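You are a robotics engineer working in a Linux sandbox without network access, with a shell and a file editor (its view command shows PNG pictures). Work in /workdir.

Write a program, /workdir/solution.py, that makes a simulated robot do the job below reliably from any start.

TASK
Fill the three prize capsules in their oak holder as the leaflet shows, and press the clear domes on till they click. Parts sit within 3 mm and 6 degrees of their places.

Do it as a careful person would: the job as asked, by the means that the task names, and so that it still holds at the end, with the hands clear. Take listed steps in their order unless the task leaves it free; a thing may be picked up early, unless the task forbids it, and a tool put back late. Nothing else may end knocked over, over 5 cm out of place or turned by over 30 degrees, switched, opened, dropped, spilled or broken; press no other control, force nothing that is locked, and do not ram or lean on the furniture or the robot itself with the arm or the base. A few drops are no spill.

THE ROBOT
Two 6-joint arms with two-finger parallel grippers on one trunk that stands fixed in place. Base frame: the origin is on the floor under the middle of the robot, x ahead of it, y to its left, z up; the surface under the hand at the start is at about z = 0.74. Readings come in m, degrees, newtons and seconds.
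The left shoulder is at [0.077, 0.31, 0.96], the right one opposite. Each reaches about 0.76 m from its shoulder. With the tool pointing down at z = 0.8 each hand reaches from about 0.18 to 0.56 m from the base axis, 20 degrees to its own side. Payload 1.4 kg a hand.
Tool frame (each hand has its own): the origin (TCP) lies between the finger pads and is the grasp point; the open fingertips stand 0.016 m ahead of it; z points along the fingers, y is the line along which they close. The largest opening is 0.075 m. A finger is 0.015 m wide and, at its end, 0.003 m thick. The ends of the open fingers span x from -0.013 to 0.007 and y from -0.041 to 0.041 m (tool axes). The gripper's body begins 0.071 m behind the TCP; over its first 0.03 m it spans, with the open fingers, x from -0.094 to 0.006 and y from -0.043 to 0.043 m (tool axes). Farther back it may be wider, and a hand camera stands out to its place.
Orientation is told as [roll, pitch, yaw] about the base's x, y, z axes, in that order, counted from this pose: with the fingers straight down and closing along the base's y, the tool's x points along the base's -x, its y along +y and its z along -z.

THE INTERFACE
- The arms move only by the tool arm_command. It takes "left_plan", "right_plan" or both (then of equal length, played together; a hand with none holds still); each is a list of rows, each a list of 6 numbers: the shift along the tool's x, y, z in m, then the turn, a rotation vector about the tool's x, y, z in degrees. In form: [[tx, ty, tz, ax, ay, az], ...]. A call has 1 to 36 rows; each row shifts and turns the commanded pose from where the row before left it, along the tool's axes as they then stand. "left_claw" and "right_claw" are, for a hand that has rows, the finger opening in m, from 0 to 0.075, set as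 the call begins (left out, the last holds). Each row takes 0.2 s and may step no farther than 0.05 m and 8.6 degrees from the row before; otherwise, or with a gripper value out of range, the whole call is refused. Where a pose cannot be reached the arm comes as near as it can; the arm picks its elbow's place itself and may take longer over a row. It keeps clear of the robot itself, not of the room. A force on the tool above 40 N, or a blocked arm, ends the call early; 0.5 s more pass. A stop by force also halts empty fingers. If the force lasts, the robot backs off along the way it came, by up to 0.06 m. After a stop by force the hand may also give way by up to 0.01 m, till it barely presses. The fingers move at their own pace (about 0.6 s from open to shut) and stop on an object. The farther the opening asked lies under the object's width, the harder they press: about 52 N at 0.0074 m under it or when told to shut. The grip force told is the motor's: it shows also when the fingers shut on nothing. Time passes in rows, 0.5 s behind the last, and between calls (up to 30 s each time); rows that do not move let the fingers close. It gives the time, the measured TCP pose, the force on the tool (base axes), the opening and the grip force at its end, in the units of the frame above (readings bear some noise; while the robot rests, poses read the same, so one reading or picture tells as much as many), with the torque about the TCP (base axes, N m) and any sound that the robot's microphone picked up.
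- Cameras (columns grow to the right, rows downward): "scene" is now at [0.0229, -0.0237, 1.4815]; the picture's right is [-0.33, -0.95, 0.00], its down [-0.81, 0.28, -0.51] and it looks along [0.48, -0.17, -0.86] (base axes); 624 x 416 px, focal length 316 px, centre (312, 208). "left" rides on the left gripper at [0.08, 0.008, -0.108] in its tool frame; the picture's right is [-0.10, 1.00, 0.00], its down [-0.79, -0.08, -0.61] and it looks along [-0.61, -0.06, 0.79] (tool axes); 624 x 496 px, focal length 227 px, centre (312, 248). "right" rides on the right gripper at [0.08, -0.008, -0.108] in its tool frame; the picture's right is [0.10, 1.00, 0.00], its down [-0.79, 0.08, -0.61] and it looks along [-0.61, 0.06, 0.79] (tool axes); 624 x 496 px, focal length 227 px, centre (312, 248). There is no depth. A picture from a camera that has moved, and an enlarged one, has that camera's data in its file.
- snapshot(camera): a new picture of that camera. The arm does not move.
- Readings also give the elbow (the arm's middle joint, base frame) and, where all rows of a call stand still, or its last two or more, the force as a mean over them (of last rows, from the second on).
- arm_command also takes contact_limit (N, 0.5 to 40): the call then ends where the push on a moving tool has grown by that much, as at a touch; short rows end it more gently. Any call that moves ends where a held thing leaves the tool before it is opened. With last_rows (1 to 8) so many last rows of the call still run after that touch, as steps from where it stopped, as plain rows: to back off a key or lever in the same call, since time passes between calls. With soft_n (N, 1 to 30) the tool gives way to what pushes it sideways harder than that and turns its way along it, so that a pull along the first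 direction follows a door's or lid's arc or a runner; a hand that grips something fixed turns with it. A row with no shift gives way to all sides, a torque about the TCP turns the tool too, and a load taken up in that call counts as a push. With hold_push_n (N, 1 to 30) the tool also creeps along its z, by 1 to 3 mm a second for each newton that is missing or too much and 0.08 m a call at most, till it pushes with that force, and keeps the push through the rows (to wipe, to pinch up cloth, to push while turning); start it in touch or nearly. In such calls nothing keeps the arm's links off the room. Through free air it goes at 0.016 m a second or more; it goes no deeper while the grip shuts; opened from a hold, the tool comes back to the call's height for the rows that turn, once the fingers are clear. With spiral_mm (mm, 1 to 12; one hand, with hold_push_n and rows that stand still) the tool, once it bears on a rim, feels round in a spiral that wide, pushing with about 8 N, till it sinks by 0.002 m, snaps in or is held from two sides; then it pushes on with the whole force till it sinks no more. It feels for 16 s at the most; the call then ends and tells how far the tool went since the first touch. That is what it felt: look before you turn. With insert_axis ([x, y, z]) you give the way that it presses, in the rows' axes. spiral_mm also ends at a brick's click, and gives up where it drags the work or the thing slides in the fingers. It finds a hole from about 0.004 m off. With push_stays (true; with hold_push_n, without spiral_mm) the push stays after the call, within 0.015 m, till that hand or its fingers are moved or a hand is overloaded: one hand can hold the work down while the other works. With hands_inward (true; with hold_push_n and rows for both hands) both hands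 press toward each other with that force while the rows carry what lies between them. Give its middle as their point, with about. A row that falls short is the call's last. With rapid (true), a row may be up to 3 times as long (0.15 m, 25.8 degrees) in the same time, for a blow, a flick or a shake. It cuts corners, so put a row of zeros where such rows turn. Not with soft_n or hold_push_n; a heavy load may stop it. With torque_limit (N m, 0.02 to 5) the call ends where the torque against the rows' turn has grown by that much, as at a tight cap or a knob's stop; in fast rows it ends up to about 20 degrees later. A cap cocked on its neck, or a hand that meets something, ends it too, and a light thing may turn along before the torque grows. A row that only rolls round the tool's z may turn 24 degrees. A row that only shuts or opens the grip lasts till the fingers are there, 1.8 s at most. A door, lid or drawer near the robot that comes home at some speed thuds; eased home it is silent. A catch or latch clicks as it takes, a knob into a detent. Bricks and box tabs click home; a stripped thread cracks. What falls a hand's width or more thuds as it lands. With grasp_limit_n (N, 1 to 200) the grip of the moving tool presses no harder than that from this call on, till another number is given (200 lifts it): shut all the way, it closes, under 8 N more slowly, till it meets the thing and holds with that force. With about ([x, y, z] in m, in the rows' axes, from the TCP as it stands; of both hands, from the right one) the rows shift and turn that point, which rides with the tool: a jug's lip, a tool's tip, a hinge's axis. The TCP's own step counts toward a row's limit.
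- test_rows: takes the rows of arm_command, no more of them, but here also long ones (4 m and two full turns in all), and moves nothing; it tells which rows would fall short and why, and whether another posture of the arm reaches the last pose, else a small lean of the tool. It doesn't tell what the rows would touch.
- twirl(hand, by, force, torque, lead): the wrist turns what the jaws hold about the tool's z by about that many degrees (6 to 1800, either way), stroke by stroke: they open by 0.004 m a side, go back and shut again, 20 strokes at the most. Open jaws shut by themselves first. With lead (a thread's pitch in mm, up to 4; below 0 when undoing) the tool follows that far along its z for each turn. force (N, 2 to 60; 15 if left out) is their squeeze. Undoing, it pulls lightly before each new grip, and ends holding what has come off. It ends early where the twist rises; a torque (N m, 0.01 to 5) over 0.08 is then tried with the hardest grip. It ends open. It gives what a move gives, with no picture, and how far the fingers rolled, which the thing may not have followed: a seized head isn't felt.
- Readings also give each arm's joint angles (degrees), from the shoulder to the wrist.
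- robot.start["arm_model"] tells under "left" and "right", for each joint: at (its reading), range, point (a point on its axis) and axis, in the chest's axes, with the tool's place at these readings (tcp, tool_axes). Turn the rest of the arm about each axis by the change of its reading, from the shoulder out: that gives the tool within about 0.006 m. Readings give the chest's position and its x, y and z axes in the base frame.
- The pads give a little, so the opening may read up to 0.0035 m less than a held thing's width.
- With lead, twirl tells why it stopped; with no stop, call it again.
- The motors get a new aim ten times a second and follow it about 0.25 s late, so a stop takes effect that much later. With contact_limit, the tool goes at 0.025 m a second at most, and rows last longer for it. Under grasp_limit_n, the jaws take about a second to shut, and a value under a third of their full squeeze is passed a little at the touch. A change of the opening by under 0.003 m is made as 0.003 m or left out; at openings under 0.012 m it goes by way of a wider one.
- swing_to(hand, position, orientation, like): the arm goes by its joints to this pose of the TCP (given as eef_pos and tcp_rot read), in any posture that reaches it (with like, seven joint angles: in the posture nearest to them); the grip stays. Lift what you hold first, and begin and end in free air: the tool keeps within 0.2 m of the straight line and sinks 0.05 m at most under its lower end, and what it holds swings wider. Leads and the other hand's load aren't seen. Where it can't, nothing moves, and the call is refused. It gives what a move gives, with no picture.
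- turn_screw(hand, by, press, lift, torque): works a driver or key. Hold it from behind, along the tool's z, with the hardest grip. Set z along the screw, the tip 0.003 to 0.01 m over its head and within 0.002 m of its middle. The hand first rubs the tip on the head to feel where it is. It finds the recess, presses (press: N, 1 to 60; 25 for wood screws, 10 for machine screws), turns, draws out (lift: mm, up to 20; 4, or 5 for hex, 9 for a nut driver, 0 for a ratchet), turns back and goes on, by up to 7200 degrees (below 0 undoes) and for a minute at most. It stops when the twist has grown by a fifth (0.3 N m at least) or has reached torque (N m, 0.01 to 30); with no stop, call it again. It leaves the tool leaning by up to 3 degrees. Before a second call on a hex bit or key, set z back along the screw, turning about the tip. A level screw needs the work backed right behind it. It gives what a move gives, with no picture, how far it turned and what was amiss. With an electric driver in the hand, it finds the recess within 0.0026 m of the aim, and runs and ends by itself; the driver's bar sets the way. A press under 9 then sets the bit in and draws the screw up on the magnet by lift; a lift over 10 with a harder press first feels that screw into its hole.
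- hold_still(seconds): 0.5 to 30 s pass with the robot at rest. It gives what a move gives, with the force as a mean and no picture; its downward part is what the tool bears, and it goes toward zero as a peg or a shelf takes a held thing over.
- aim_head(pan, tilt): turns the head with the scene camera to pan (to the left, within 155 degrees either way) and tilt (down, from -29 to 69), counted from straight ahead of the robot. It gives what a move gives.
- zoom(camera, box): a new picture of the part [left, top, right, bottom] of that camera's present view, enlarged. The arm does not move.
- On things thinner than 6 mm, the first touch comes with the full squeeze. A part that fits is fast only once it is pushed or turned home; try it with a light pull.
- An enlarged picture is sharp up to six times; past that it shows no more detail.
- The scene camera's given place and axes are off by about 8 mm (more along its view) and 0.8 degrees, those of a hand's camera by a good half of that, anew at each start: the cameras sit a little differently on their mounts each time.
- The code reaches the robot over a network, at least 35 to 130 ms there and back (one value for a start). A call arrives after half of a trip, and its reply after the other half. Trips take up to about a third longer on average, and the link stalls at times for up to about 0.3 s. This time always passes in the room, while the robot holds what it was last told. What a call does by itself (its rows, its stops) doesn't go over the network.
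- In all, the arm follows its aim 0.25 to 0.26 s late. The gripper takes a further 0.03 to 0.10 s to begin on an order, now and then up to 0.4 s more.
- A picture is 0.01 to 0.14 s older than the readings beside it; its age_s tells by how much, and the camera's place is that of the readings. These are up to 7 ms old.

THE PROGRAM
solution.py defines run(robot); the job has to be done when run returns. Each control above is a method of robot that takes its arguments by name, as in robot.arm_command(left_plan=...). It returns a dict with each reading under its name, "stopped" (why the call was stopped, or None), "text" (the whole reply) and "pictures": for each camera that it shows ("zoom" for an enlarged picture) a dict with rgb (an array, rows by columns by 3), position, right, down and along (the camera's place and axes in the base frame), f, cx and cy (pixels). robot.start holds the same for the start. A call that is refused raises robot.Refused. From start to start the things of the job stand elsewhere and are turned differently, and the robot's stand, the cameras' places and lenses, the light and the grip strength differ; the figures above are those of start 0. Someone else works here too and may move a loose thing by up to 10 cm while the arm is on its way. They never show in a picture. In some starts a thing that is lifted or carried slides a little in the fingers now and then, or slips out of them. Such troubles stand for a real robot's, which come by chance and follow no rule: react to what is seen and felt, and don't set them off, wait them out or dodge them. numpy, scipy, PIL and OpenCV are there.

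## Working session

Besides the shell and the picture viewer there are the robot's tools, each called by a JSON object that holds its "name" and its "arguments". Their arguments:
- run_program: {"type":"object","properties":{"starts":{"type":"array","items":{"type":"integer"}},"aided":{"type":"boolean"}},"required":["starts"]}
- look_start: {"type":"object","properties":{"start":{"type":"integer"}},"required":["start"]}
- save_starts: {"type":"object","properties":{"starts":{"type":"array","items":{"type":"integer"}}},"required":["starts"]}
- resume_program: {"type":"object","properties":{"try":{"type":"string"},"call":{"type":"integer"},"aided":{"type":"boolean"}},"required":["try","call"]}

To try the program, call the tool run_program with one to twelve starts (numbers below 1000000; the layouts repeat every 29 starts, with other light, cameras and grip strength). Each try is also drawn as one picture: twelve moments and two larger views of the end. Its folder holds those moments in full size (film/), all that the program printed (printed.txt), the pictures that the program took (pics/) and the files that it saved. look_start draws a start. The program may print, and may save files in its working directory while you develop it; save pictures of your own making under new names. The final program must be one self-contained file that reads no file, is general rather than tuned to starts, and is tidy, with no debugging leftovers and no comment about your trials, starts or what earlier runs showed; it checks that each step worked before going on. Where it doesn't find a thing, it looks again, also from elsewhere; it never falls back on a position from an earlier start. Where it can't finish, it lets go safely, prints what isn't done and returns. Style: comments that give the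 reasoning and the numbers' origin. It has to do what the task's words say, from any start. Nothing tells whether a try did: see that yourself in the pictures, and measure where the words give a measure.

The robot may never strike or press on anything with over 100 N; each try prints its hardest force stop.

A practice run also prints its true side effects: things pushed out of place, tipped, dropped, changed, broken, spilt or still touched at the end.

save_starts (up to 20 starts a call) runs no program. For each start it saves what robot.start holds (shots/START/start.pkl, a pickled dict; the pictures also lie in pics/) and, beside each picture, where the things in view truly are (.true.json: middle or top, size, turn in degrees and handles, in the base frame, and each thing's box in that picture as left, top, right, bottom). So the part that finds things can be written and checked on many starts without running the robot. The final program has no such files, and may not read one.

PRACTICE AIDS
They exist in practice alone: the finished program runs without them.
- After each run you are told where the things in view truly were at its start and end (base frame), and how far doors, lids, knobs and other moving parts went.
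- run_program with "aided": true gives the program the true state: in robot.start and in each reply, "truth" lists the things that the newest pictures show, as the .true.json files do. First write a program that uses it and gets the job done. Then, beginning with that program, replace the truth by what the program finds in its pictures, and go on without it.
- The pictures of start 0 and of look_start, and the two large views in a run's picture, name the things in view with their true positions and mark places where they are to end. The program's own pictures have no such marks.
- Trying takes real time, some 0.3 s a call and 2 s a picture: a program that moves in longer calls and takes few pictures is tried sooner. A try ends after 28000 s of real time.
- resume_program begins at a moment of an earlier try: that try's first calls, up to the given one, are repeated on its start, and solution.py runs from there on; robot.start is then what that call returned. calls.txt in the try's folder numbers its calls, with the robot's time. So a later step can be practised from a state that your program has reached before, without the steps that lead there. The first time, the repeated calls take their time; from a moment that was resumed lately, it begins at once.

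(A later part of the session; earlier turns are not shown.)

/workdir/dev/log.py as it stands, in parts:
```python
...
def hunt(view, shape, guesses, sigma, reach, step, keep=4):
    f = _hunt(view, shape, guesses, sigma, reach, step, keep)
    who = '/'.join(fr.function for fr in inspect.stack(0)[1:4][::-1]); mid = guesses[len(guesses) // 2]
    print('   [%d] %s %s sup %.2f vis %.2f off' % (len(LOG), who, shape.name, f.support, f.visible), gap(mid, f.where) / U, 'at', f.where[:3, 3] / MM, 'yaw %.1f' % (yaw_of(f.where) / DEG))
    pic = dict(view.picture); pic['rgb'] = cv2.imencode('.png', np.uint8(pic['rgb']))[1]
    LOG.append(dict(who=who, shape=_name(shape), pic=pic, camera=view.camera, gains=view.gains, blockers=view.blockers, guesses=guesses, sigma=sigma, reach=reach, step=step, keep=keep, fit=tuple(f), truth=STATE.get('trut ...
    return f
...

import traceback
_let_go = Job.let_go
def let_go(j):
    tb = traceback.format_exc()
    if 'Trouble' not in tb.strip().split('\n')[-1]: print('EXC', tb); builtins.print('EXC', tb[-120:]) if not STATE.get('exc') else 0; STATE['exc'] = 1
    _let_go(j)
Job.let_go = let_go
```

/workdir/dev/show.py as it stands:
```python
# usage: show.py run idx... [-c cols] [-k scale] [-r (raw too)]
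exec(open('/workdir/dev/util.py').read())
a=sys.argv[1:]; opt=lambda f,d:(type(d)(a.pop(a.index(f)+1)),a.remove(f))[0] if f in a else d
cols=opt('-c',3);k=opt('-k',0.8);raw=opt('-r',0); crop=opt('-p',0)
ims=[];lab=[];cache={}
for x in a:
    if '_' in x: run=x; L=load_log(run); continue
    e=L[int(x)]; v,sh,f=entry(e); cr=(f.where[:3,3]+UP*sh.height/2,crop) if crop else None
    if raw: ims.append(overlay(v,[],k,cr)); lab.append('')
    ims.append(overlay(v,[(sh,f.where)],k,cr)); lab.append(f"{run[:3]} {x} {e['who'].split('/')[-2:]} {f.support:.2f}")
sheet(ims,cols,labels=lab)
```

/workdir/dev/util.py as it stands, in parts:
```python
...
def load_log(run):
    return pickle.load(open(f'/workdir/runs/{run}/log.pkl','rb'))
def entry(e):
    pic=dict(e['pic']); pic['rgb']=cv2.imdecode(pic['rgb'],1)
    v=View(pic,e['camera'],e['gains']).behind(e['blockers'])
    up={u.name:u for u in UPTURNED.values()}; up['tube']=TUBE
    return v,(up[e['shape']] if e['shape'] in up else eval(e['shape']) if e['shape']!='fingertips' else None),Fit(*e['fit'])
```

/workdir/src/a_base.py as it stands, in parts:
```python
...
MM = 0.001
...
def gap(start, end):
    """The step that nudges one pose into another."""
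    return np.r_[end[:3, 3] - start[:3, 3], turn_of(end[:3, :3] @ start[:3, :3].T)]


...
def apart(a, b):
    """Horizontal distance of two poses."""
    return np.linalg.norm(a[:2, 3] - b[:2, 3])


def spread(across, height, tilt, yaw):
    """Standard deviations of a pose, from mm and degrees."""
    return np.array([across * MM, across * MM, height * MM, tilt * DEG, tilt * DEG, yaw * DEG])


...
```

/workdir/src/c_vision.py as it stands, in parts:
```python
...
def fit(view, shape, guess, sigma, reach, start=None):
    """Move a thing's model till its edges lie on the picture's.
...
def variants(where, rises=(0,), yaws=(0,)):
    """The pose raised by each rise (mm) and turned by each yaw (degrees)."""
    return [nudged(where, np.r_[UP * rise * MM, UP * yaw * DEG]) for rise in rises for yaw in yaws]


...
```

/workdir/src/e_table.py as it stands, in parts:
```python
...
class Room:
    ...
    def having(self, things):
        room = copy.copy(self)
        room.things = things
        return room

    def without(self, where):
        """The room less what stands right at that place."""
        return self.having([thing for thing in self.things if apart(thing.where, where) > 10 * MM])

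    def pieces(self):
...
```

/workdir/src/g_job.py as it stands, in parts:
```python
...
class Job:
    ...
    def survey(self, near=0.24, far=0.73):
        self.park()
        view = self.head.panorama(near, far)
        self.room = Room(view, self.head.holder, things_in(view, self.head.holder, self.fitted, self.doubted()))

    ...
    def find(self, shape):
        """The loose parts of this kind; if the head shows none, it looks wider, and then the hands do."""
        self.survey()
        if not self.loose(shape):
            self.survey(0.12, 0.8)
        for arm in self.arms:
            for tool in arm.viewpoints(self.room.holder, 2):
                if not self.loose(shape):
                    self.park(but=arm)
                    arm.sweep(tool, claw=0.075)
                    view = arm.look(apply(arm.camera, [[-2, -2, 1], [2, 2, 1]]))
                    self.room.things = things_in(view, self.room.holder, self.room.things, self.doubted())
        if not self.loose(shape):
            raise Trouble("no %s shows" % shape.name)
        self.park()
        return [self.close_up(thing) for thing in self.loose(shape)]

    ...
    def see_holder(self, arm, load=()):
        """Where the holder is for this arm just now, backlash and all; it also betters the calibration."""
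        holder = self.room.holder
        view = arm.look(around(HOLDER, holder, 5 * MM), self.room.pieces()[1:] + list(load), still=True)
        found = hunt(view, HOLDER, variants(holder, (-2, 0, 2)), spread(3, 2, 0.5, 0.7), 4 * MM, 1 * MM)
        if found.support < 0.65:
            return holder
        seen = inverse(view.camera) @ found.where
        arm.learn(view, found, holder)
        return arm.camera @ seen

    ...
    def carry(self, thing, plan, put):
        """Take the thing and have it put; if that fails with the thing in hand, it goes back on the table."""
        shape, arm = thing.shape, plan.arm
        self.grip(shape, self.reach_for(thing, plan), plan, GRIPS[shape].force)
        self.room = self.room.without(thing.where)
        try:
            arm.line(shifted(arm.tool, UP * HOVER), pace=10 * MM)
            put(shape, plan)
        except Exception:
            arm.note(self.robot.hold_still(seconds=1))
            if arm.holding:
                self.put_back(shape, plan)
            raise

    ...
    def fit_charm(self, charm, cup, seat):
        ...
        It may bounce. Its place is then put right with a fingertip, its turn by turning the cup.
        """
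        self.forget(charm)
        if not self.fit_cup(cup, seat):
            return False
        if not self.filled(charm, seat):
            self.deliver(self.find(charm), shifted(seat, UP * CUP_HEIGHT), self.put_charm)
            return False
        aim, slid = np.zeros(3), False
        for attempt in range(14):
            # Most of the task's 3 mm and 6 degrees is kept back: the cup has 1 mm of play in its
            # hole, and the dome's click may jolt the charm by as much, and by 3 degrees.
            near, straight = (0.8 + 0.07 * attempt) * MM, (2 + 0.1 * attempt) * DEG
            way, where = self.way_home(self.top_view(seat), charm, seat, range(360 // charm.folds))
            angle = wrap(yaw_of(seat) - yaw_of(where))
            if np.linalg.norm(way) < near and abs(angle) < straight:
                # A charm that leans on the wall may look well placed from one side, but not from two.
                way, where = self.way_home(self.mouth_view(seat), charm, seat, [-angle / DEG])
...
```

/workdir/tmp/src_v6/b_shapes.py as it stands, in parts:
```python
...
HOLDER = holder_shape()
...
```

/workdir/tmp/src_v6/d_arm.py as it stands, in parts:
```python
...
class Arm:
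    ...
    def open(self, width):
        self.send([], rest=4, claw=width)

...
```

```bash
cd /workdir && python3 - <<'E'
s=open('dev/log.py').read()
s=s[:s.index('import traceback')]+'''import traceback
_print = print
def print(*a, **k):
    _print(*a, **k)
    if str(a[0]).startswith('Trying') and not isinstance(a[1], Trouble): _print('EXC', traceback.format_exc())
'''
open('dev/log.py','w').write(s)
E
cat > dev/stats.py <<'E'
import sys,glob,re,collections,numpy as np
S=collections.defaultdict(list)
for pat in sys.argv[1:]:
  for r in sorted(glob.glob(f'/workdir/runs/{pat}_*')):
    t=open(r+'/log.txt').read(); prev=None
    for m in re.finditer(r'\[(\d+)\] (\S+) (.*?) sup (\S+) vis (\S+)',t):
        who=m[2].split('/'); key=('/'.join(who[-2:]),m[3].split()[-1]); val=(float(m[4]),r[-3:],m[1])
        if who[-1]=='in_hand' and prev==(key,int(m[1])-1,m[2]): S[key][-1]=max(S[key][-1],val)
        else: S[key].append(val)
        prev=(key,int(m[1]),m[2])
    ev=collections.Counter(re.findall(r'Trying again: .*|EXC|settle -> False|set_down|hand_over \w+|!! call \d+ \w+ (?!None)\S+',t))
    print(r[-12:],'slides',len(re.findall(r'^slide ',t,re.M)),'turns',len(re.findall(r'^turn_cup ',t,re.M)),'carries',len(re.findall(r'^carry ',t,re.M)),dict(ev))
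if len(S):
  for k,v in sorted(S.items()):
    v.sort(); print('%-34s n %3d med %.2f low'%(' '.join(k),len(v),v[len(v)//2][0]),' '.join('%.2f(%s:%s)'%x for x in v[:3]))
E
python3 dev/stats.py 058 068
```

```text
058_start103 slides 17 turns 2 carries 9 {'settle -> False': 2}
058_start104 slides 12 turns 3 carries 11 {"Trying again: the pink cup isn't where the head saw it": 1, 'set_down': 1, 'settle -> False': 1}
058_start106 slides 9 turns 3 carries 9 {}
058_start110 slides 5 turns 2 carries 10 {'set_down': 1}
058_start111 slides 5 turns 3 carries 9 {}
058_start112 slides 10 turns 2 carries 9 {}
058_start113 slides 1 turns 4 carries 10 {"Trying again: the pink cup isn't where the head saw it": 1}
058_start114 slides 12 turns 2 carries 10 {'settle -> False': 1, "Trying again: the dome isn't where the head saw it": 1}
058_start115 slides 7 turns 3 carries 10 {"Trying again: the blue cup isn't where the head saw it": 1}
058_start116 slides 10 turns 3 carries 9 {}
068_start117 slides 2 turns 1 carries 10 {'EXC': 24, "Trying again: the dome isn't where the head saw it": 1}
068_start118 slides 4 turns 2 carries 9 {'EXC': 23}
068_start119 slides 3 turns 2 carries 9 {'EXC': 23}
068_start120 slides 16 turns 3 carries 9 {'EXC': 24}
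068_start121 slides 7 turns 2 carries 9 {'EXC': 23, 'settle -> False': 1}
068_start122 slides 4 turns 5 carries 9 {'EXC': 24}
068_start123 slides 20 turns 5 carries 21 {'EXC': 29, 'set_down': 7}
068_start124 slides 13 turns 1 carries 9 {'EXC': 23}
068_start125 slides 11 turns 3 carries 10 {'EXC': 25, "Trying again: the blue cup isn't where the head saw it": 1, 'settle -> False': 1}
068_start126 slides 0 turns 0 carries 4 {'EXC': 23, 'Trying again: no star shows': 14}
<genexpr>/aim holder               n  20 med 1.00 low 0.99(104:0) 0.99(110:0) 0.99(112:0)
calibrate/calibrate holder         n 200 med 0.99 low 0.84(126:4) 0.87(116:10) 0.88(114:5)
calibrate/see_fingers fingertips   n  40 med 0.98 low 0.87(112:7) 0.89(124:7) 0.90(120:1)
fit_dome/sight dome                n  56 med 0.70 low 0.55(119:137) 0.63(124:151) 0.64(121:131)
g/close_up flower                  n  40 med 0.91 low 0.78(126:15) 0.85(115:15) 0.86(104:98)
g/close_up heart                   n  41 med 0.87 low 0.76(123:85) 0.78(106:75) 0.78(123:14)
g/close_up star                    n  44 med 0.96 low 0.89(122:46) 0.90(106:13) 0.90(106:16)
held/in_hand cup                   n  60 med 0.91 low 0.84(112:38) 0.85(125:34) 0.86(120:31)
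held/in_hand dome                  n  69 med 0.75 low 0.41(104:156) 0.42(110:121) 0.43(123:331)
held/in_hand flower                n  20 med 0.95 low 0.93(103:121) 0.93(104:104) 0.93(111:97)
held/in_hand heart                 n  19 med 0.92 low 0.70(114:93) 0.84(111:75) 0.86(113:68)
held/in_hand star                  n  21 med 0.94 low 0.87(120:54) 0.88(125:65) 0.90(117:44)
hover/see_holder holder            n 277 med 0.99 low 0.58(123:165) 0.59(123:219) 0.60(123:223)
hover/sight cup                    n  97 med 0.81 low 0.02(104:18) 0.04(104:17) 0.05(113:18)
hover/sight dome                   n  95 med 0.62 low 0.09(114:148) 0.16(114:147) 0.24(117:115)
hover/sight flower                 n  20 med 0.91 low 0.81(114:126) 0.82(123:115) 0.87(120:133)
hover/sight heart                  n  21 med 0.90 low 0.77(125:15) 0.81(123:86) 0.83(116:85)
hover/sight star                   n  22 med 0.90 low 0.85(121:47) 0.86(112:48) 0.86(113:49)
in_place/sight cup                 n 258 med 0.91 low 0.19(125:47) 0.21(103:26) 0.21(125:43)
line_up/in_hand dome               n  62 med 0.82 low 0.40(104:160) 0.47(123:299) 0.48(123:179)
line_up/in_hand flower             n  19 med 0.96 low 0.84(111:99) 0.94(112:91) 0.95(115:104)
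line_up/in_hand heart              n  19 med 0.93 low 0.85(104:79) 0.86(113:72) 0.90(111:78)
line_up/in_hand star               n  20 med 0.93 low 0.88(125:69) 0.91(111:51) 0.91(121:50)
put_charm/see_holder holder        n  58 med 1.00 low 0.85(126:53) 0.91(104:105) 0.91(111:98)
put_cup/in_hand cup                n  65 med 0.90 low 0.74(125:54) 0.84(103:23) 0.84(112:41)
put_cup/see_holder holder          n  60 med 0.96 low 0.82(110:40) 0.84(111:40) 0.84(117:21)
put_cup/sight holder               n  65 med 0.85 low 0.69(119:23) 0.71(115:26) 0.73(118:21)
put_dome/see_holder holder         n  62 med 1.00 low 0.93(116:140) 0.93(125:165) 0.94(122:122)
see_cup/sight cup                  n 486 med 0.93 low 0.70(116:63) 0.71(116:59) 0.72(116:67)
set_right/sight cup                n   5 med 0.47 low 0.04(125:46) 0.39(125:22) 0.47(126:30)
set_right/sight dome               n  33 med 0.41 low 0.14(117:116) 0.34(118:122) 0.35(120:166)
set_right/sight_on_side cup        n   5 med 0.46 low 0.28(125:45) 0.33(125:21) 0.46(126:29)
top_view/see_holder holder         n 331 med 1.00 low 0.65(123:208) 0.66(123:286) 0.67(123:158)
```

```bash
cd /workdir && export OMP_NUM_THREADS=1 OPENBLAS_NUM_THREADS=1 && grep -hE "hover/sight dome sup 0\.([0-4]|5[0-6])" runs/0[4-6]*/log.txt -H | awk '{print $1,$2,$6}' | sed 's/runs.//;s/.log.txt://' | tr '\n' ';'; echo; grep -E "see_holder holder sup 0\.[0-7]" runs/0[5-6]*/log.txt | awk '{print $1,$2,$6,$8,$10,$11,$12}' | sed 's/runs.//;s/.log.txt://' | tr '\n' ';'; python3 dev/show.py 068_start123 158 162 165 -r 1 -c 2 -k 0.9
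```

```text
042_start13 [132] 0.56;043_start20 [107] 0.18;043_start20 [108] 0.19;051_start1 [16] 0.51;052_start103 [132] 0.34;055_start1 [24] 0.39;055_start1 [33] 0.44;056_start1 [22] 0.36;056_start1 [31] 0.43;057_start3 [25] 0.43;057_start3 [34] 0.43;058_start114 [147] 0.16;061_start3 [127] 0.40;061_start3 [136] 0.46;065_start111 [157] 0.20;066_start104 [133] 0.13;066_start104 [185] 0.52;066_start111 [140] 0.56;066_start111 [177] 0.39;066_start111 [182] 0.37;066_start111 [187] 0.42;066_start111 [192] 0.41;066_start111 [197] 0.42;066_start111 [202] 0.41;066_start111 [207] 0.40;066_start111 [212] 0.41;066_start111 [217] 0.39;066_start111 [222] 0.41;066_start111 [227] 0.40;066_start111 [232] 0.41;066_start111 [237] 0.39;066_start111 [242] 0.40;067_start104 [254] 0.38;067_start104 [262] 0.34;068_start117 [115] 0.24;
052_start110 [39] 0.79 0.72 [ 0.5 -2.6;058_start106 [61] 0.70 0.30 [-0.4 4.2 -0.;066_start104 [120] 0.73 0.11 [ 1. 4.9;066_start104 [123] 0.72 0.68 [-0.6 -1. 0.2;066_start104 [124] 0.66 0.09 [ 0.2 3.6;066_start104 [127] 0.72 0.68 [-0.7 -1.5 0.3;066_start104 [128] 0.69 0.09 [ 3.1 3.9;066_start113 [165] 0.68 0.52 [-0.7 -0.2 0.4;066_start113 [168] 0.78 0.66 [ 1.6 1.7;066_start113 [169] 0.71 0.54 [-0.4 -0.6 0.1;066_start113 [172] 0.78 0.65 [ 1.5 1.6;066_start113 [173] 0.71 0.54 [-0.6 -0.2 -0.1;066_start113 [176] 0.78 0.65 [ 1. 1.4;066_start113 [177] 0.65 0.53 [-0.6 -0.3 -0.;066_start113 [181] 0.67 0.54 [-0.9 1.6 -1.1;066_start113 [185] 0.69 0.53 [-0.7 -0.5 0.2;066_start113 [189] 0.67 0.54 [-0.5 -0.3 0.;066_start113 [192] 0.78 0.64 [ 0.6 0.9;066_start113 [193] 0.67 0.53 [-0.5 2.5 -0.4;067_start104 [180] 0.64 0.51 [-0.7 -0.4 -0.1;067_start104 [183] 0.74 0.65 [ 1.5 1.5;067_start104 [184] 0.66 0.52 [-0.5 -0.7 0.;067_start104 [187] 0.72 0.64 [ 1.4 1.4;067_start104 [188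] 0.68 0.52 [-0.5 -0.2 -0.;067_start104 [192] 0.58 0.52 [-0.5 -0.4 -0.1;067_start104 [196] 0.60 0.52 [-0.7 -0.3 -0.;067_start104 [200] 0.66 0.52 [-0.7 2.2 -0.5;067_start104 [204] 0.60 0.52 [-0.5 -0.4 0.4;067_start104 [208] 0.71 0.52 [-0.7 1.4 -1.3;067_start104 [212] 0.69 0.53 [-0.4 -0.4 0.3;067_start104 [216] 0.66 0.51 [-0.8 1.3 -0.8;067_start104 [220] 0.65 0.52 [-0.4 -0. 0.2;068_start120 [68] 0.73 0.64 [ 0.9 3.4;068_start120 [84] 0.72 0.64 [ 1.4 3.6;068_start123 [74] 0.68 0.63 [ 2.1 4.;068_start123 [158] 0.67 0.70 [-0.4 4.8 0.1;068_start123 [161] 0.70 0.72 [ 0.9 0.7;068_start123 [162] 0.67 0.66 [-0.4 -0.1 -0.2;068_start123 [165] 0.58 0.73 [-0.3 4. 1.2;068_start123 [166] 0.68 0.66 [-0.2 -1.5 -0.2;068_start123 [208] 0.65 0.69 [-0.4 3.6 -0.4;068_start123 [211] 0.65 0.76 [ 1.5 3.5;068_start123 [212] 0.70 0.66 [-0.3 -2. 0.1;068_start123 [215] 0.63 0.77 [ 1.5 4.3;068_start123 [216] 0.67 0.69 [-0.5 2.9 0.;068_start123 [219] 0.59 0.76 [-0.7 3.8 1.5;068_start123 [220] 0.70 0.66 [-0.3 -2.3 -0.2;068_start123 [223] 0.60 0.77 [ 2. 4.1;068_start123 [224] 0.69 0.68 [-0.3 2.6 -0.1;068_start123 [227] 0.61 0.77 [ 2.6 3.2;068_start123 [228] 0.75 0.76 [-0.3 -2. -0.4;068_start123 [231] 0.64 0.77 [ 1.8 4.2;068_start123 [232] 0.70 0.76 [-0.6 -2.2 -0.2;068_start123 [235] 0.66 0.70 [ 0.6 0.5;068_start123 [236] 0.73 0.66 [-0.2 -1.6 -0.1;068_start123 [278] 0.71 0.65 [-0.1 -2.1 -0.3;068_start123 [281] 0.70 0.69 [ 0.2 0.3;068_start123 [282] 0.71 0.66 [ 0. -0.7;068_start123 [285] 0.61 0.77 [ 1.8 4.1;068_start123 [286] 0.66 0.66 [-0.4 1. 0.;
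```

View /workdir/tmp/m.png

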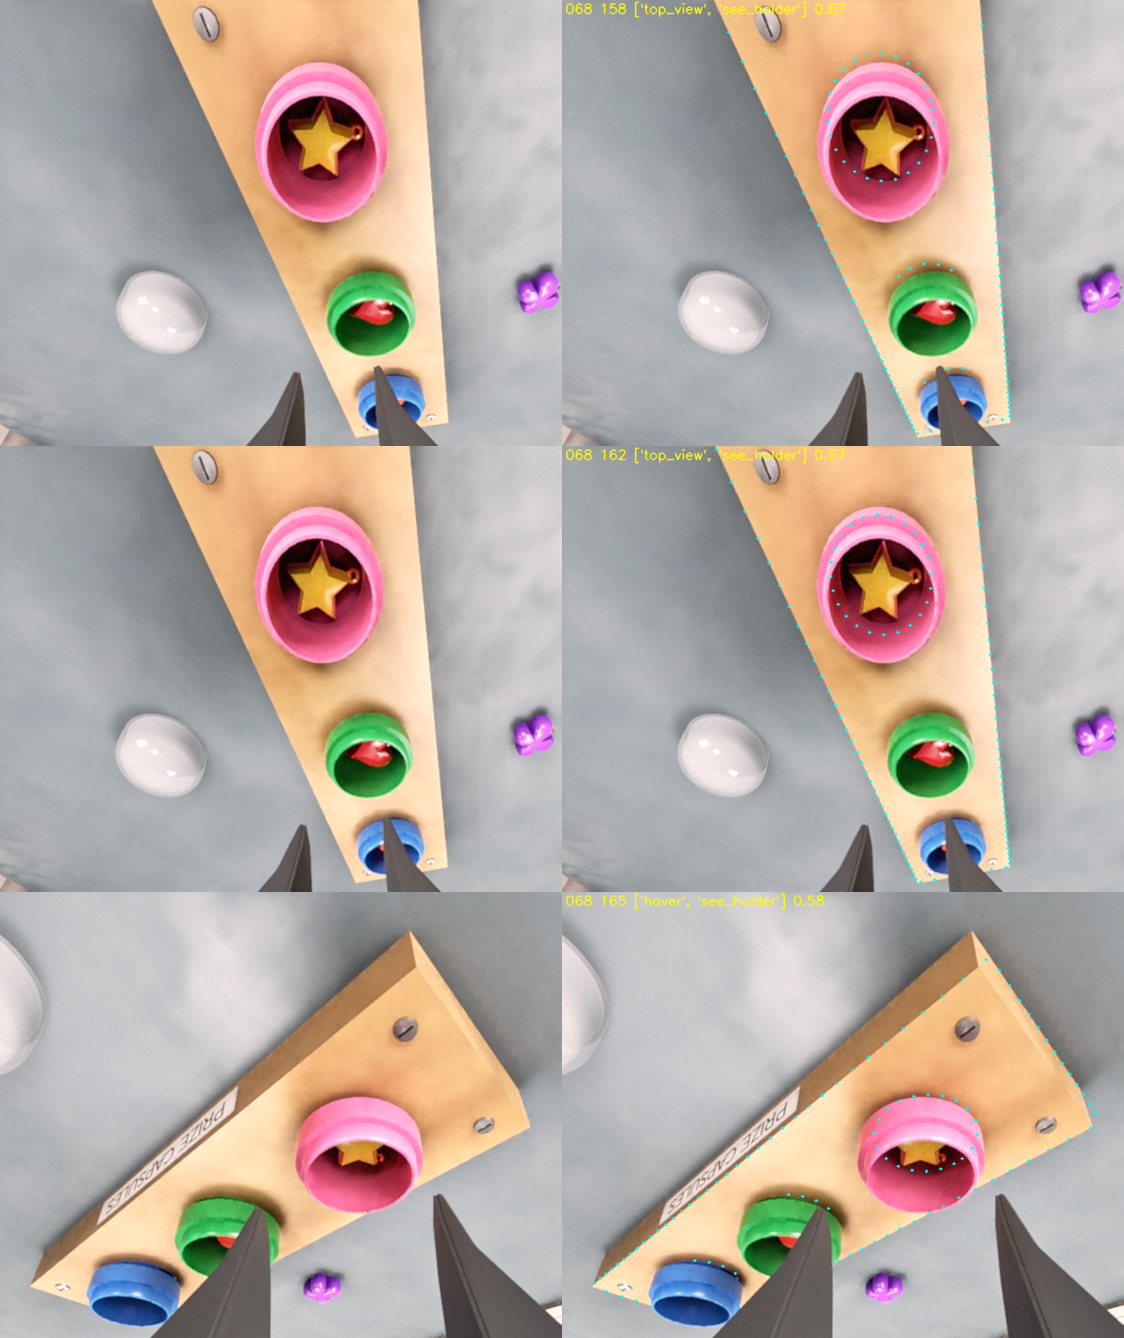

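```bash
cd /workdir && export OMP_NUM_THREADS=1 OPENBLAS_NUM_THREADS=1 && python3 dev/show.py 068_start120 68 84 068_start123 74 058_start106 61 -c 2 -k 0.9; grep -E "\[(6[5-9]|7[0-2]|8[2-8])\] " runs/068_start120/log.txt | cut -c1-120
```

```text
   [65] fit_charm/top_view/see_holder holder sup 0.97 vis 0.45 off [1.3 1.7 0.1 0.1 0.1 0.2] at [470.   18.4 740.1] yaw 
   [66] way_home/see_cup/sight pink cup sup 0.90 vis 1.00 off [-1.2  0.7  0.   0.2  0.4 -0. ] at [468.4  92.3 751. ] yaw
   [67] charm_in hand: rel cup [-1.5 -0.3] yaw -10.0  cup 
   [68] slide/hover/see_holder holder sup 0.73 vis 0.64 off [ 0.9  3.4 -1.5  0.2 -0.6 -0.1] at [469.5  20.  738.5] yaw -
   [69] fit_charm/top_view/see_holder holder sup 1.00 vis 0.45 off [ 0.  -0.1  0.3 -0.   0.2  0.1] at [468.6  16.6 740.3
   [70] way_home/see_cup/sight pink cup sup 0.94 vis 1.00 off [-0.7  0.5  0.1  0.4  0.3  0. ] at [468.8  92.2 751.1] yaw
   [71] charm_in hand: rel cup [ 3.1 -1.7] yaw -11.0  cup 
   [72] slide/hover/see_holder holder sup 0.99 vis 0.51 off [-0.1 -0.9 -0.1  0.  -0.  -0.1] at [468.5  15.7 739.9] yaw -
   [82] way_home/see_cup/sight pink cup sup 0.87 vis 1.00 off [-1.2 -0.1  0.7  0.3  0.4  0. ] at [468.4  91.6 751.7] yaw
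   [83] charm_in hand: rel cup [1.8 1.2] yaw 0.0  cup 
   [84] slide/hover/see_holder holder sup 0.72 vis 0.64 off [ 1.4  3.6 -1.3  0.1 -0.6  0.1] at [470.1  20.3 738.7] yaw -
   [85] fit_charm/top_view/see_holder holder sup 0.99 vis 0.52 off [ 1.1  0.9 -0.2 -0.1  0.2  0.1] at [469.8  17.5 739.8
   [86] way_home/see_cup/sight pink cup sup 0.89 vis 1.00 off [-1.2 -0.1  0.6  0.4  0.5 -0. ] at [468.3  91.6 751.6] yaw
   [87] charm_in hand: rel cup [ 2.1 -0.2] yaw 0.0  cup 
   [88] slide/hover/see_holder holder sup 0.98 vis 0.52 off [-0.6 -1.1 -0.2  0.  -0.  -0.1] at [468.1  15.6 739.8] yaw -
```

View /workdir/tmp/m.png

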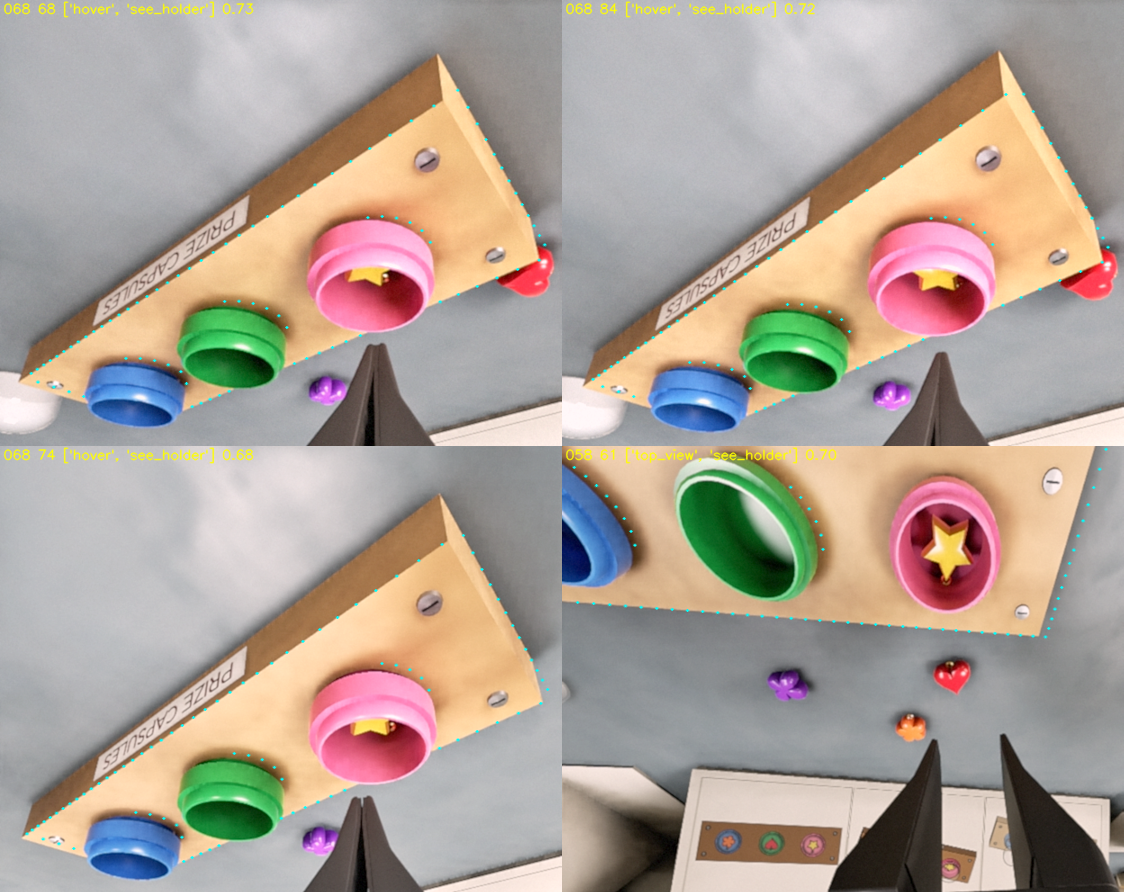

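```bash
cd /workdir && export OMP_NUM_THREADS=1 OPENBLAS_NUM_THREADS=1 && cat > dev/t97.py <<'E'
exec(open('/workdir/dev/util.py').read())
import os
for run in sorted(r for r in os.listdir('runs') if r[:3] in ('058','068')):
    for i,e in enumerate(load_log(run)):
        if e['who'].endswith('see_holder') and e['fit'][1]<.9 and not (run.endswith('123') and i>150):
            v,sh,f=entry(e); h=e['guesses'][1]
            g=fit(v,HOLDER,h,e['sigma'],2*MM)
            print(run[-3:],i,'%.2f'%f.support,gap(h,f.where)[:3]/MM,'plain %.2f'%g.support,gap(h,g.where)[:3]/MM)
E
python3 dev/t97.py
```

```text
103 20 0.87 [ 1.11  0.18 -0.39] plain 0.88 [ 1.12  0.18 -0.41]
106 35 0.85 [ 0.48 -0.2  -0.2 ] plain 0.86 [ 0.47 -0.19 -0.19]
106 47 0.88 [-1.07  2.01  0.24] plain 0.75 [-1.57  0.08  0.95]
106 61 0.70 [-0.45  4.21 -0.02] plain 1.00 [-0.42  0.07 -0.09]
106 118 0.87 [ 0.86 -1.35  0.31] plain 0.86 [ 0.86 -1.35  0.32]
106 122 0.88 [ 0.95 -1.49  0.33] plain 0.88 [ 1.   -1.47  0.29]
106 130 0.89 [ 0.67 -1.    0.37] plain 0.89 [ 0.65 -1.01  0.38]
110 40 0.82 [ 0.19 -2.2  -0.84] plain 0.69 [ 0.8   0.03 -1.68]
111 40 0.84 [ 1.12 -1.2  -0.48] plain 0.83 [ 1.11 -1.22 -0.47]
112 22 0.87 [-1.95 -1.01 -0.84] plain 0.86 [-1.97 -1.   -0.82]
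112 113 0.89 [ 0.9   0.97 -0.68] plain 0.89 [ 0.04 -1.09  0.09]
113 33 0.88 [ 0.79 -0.33 -0.36] plain 0.87 [ 0.77 -0.33 -0.34]
114 20 0.87 [ 0.83 -0.23  0.47] plain 0.60 [-1.12 -0.72  1.72]
114 102 0.90 [ 1.01 -1.63  0.18] plain 0.90 [ 0.96 -1.59  0.22]
117 21 0.84 [ 0.39  0.56 -0.86] plain 0.83 [ 0.32  0.53 -0.77]
120 68 0.73 [ 0.92  3.38 -1.49] plain 0.96 [-0.26 -0.86 -0.33]
120 84 0.72 [ 1.44  3.63 -1.34] plain 0.98 [ 0.24 -0.45 -0.1 ]
121 111 0.84 [ 0.79 -3.74 -0.02] plain 1.00 [ 0.82  0.85 -0.02]
123 37 0.84 [ 0.32 -1.   -0.69] plain 0.83 [ 0.31 -1.01 -0.68]
123 54 0.84 [1.06 0.82 0.01] plain 0.84 [ 1.07  0.82 -0.  ]
123 74 0.68 [ 2.11  3.97 -1.44] plain 0.97 [ 0.77  0.58 -0.06]
126 53 0.85 [-0.69  0.78  0.49] plain 0.87 [-0.56 -0.17  0.16]
```

```bash
cd /workdir && python3 - <<'E'
def edit(p,pairs):
    s=open(p).read()
    for a,b in pairs:
        assert s.count(a)==1,(p,a,s.count(a))
        s=s.replace(a,b)
    open(p,'w').write(s)
edit('src/g_job.py',[
('''        found = hunt(view, HOLDER, variants(holder, (-2, 0, 2)), spread(3, 2, 0.5, 0.7), 4 * MM, 1 * MM)
        if found.support < 0.65:
''','''        sigma = spread(3, 2, 0.5, 0.7)
        # Where an end face is lit like the top, a search is lured to its lower edge; a plain fit isn't.
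        found = max(hunt(view, HOLDER, variants(holder, (-2, 0, 2)), sigma, 4 * MM, 1 * MM),
                    fit(view, HOLDER, holder, sigma, 2 * MM), key=lambda option: option.support)
        if found.support < 0.75:
'''),
('''        self.room = self.room.without(thing.where)
        try:
''','''        self.room = self.room.without(thing.where, below=False)
        try:
'''),
('''        aim, slid = np.zeros(3), False
''','''        self.survey()
        aim, slid = np.zeros(3), False
'''),
])
edit('src/e_table.py',[
('''    def without(self, where):
        """The room less what stands right at that place."""
        return self.having([thing for thing in self.things if apart(thing.where, where) > 10 * MM])
''','''    def without(self, where, below=True):
        """The room less what stands right at that place, and what is below it unless told otherwise."""
        axes = 2 if below else 3
        return self.having([thing for thing in self.things
                            if np.linalg.norm((thing.where - where)[:axes, 3]) > 10 * MM])
'''),
])
E
awk 'length>120{print FILENAME":"FNR": "length}' src/*.py; cp -r src tmp/src_v7; dev/build.sh dev/log.py
```

```text
(no output)
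```

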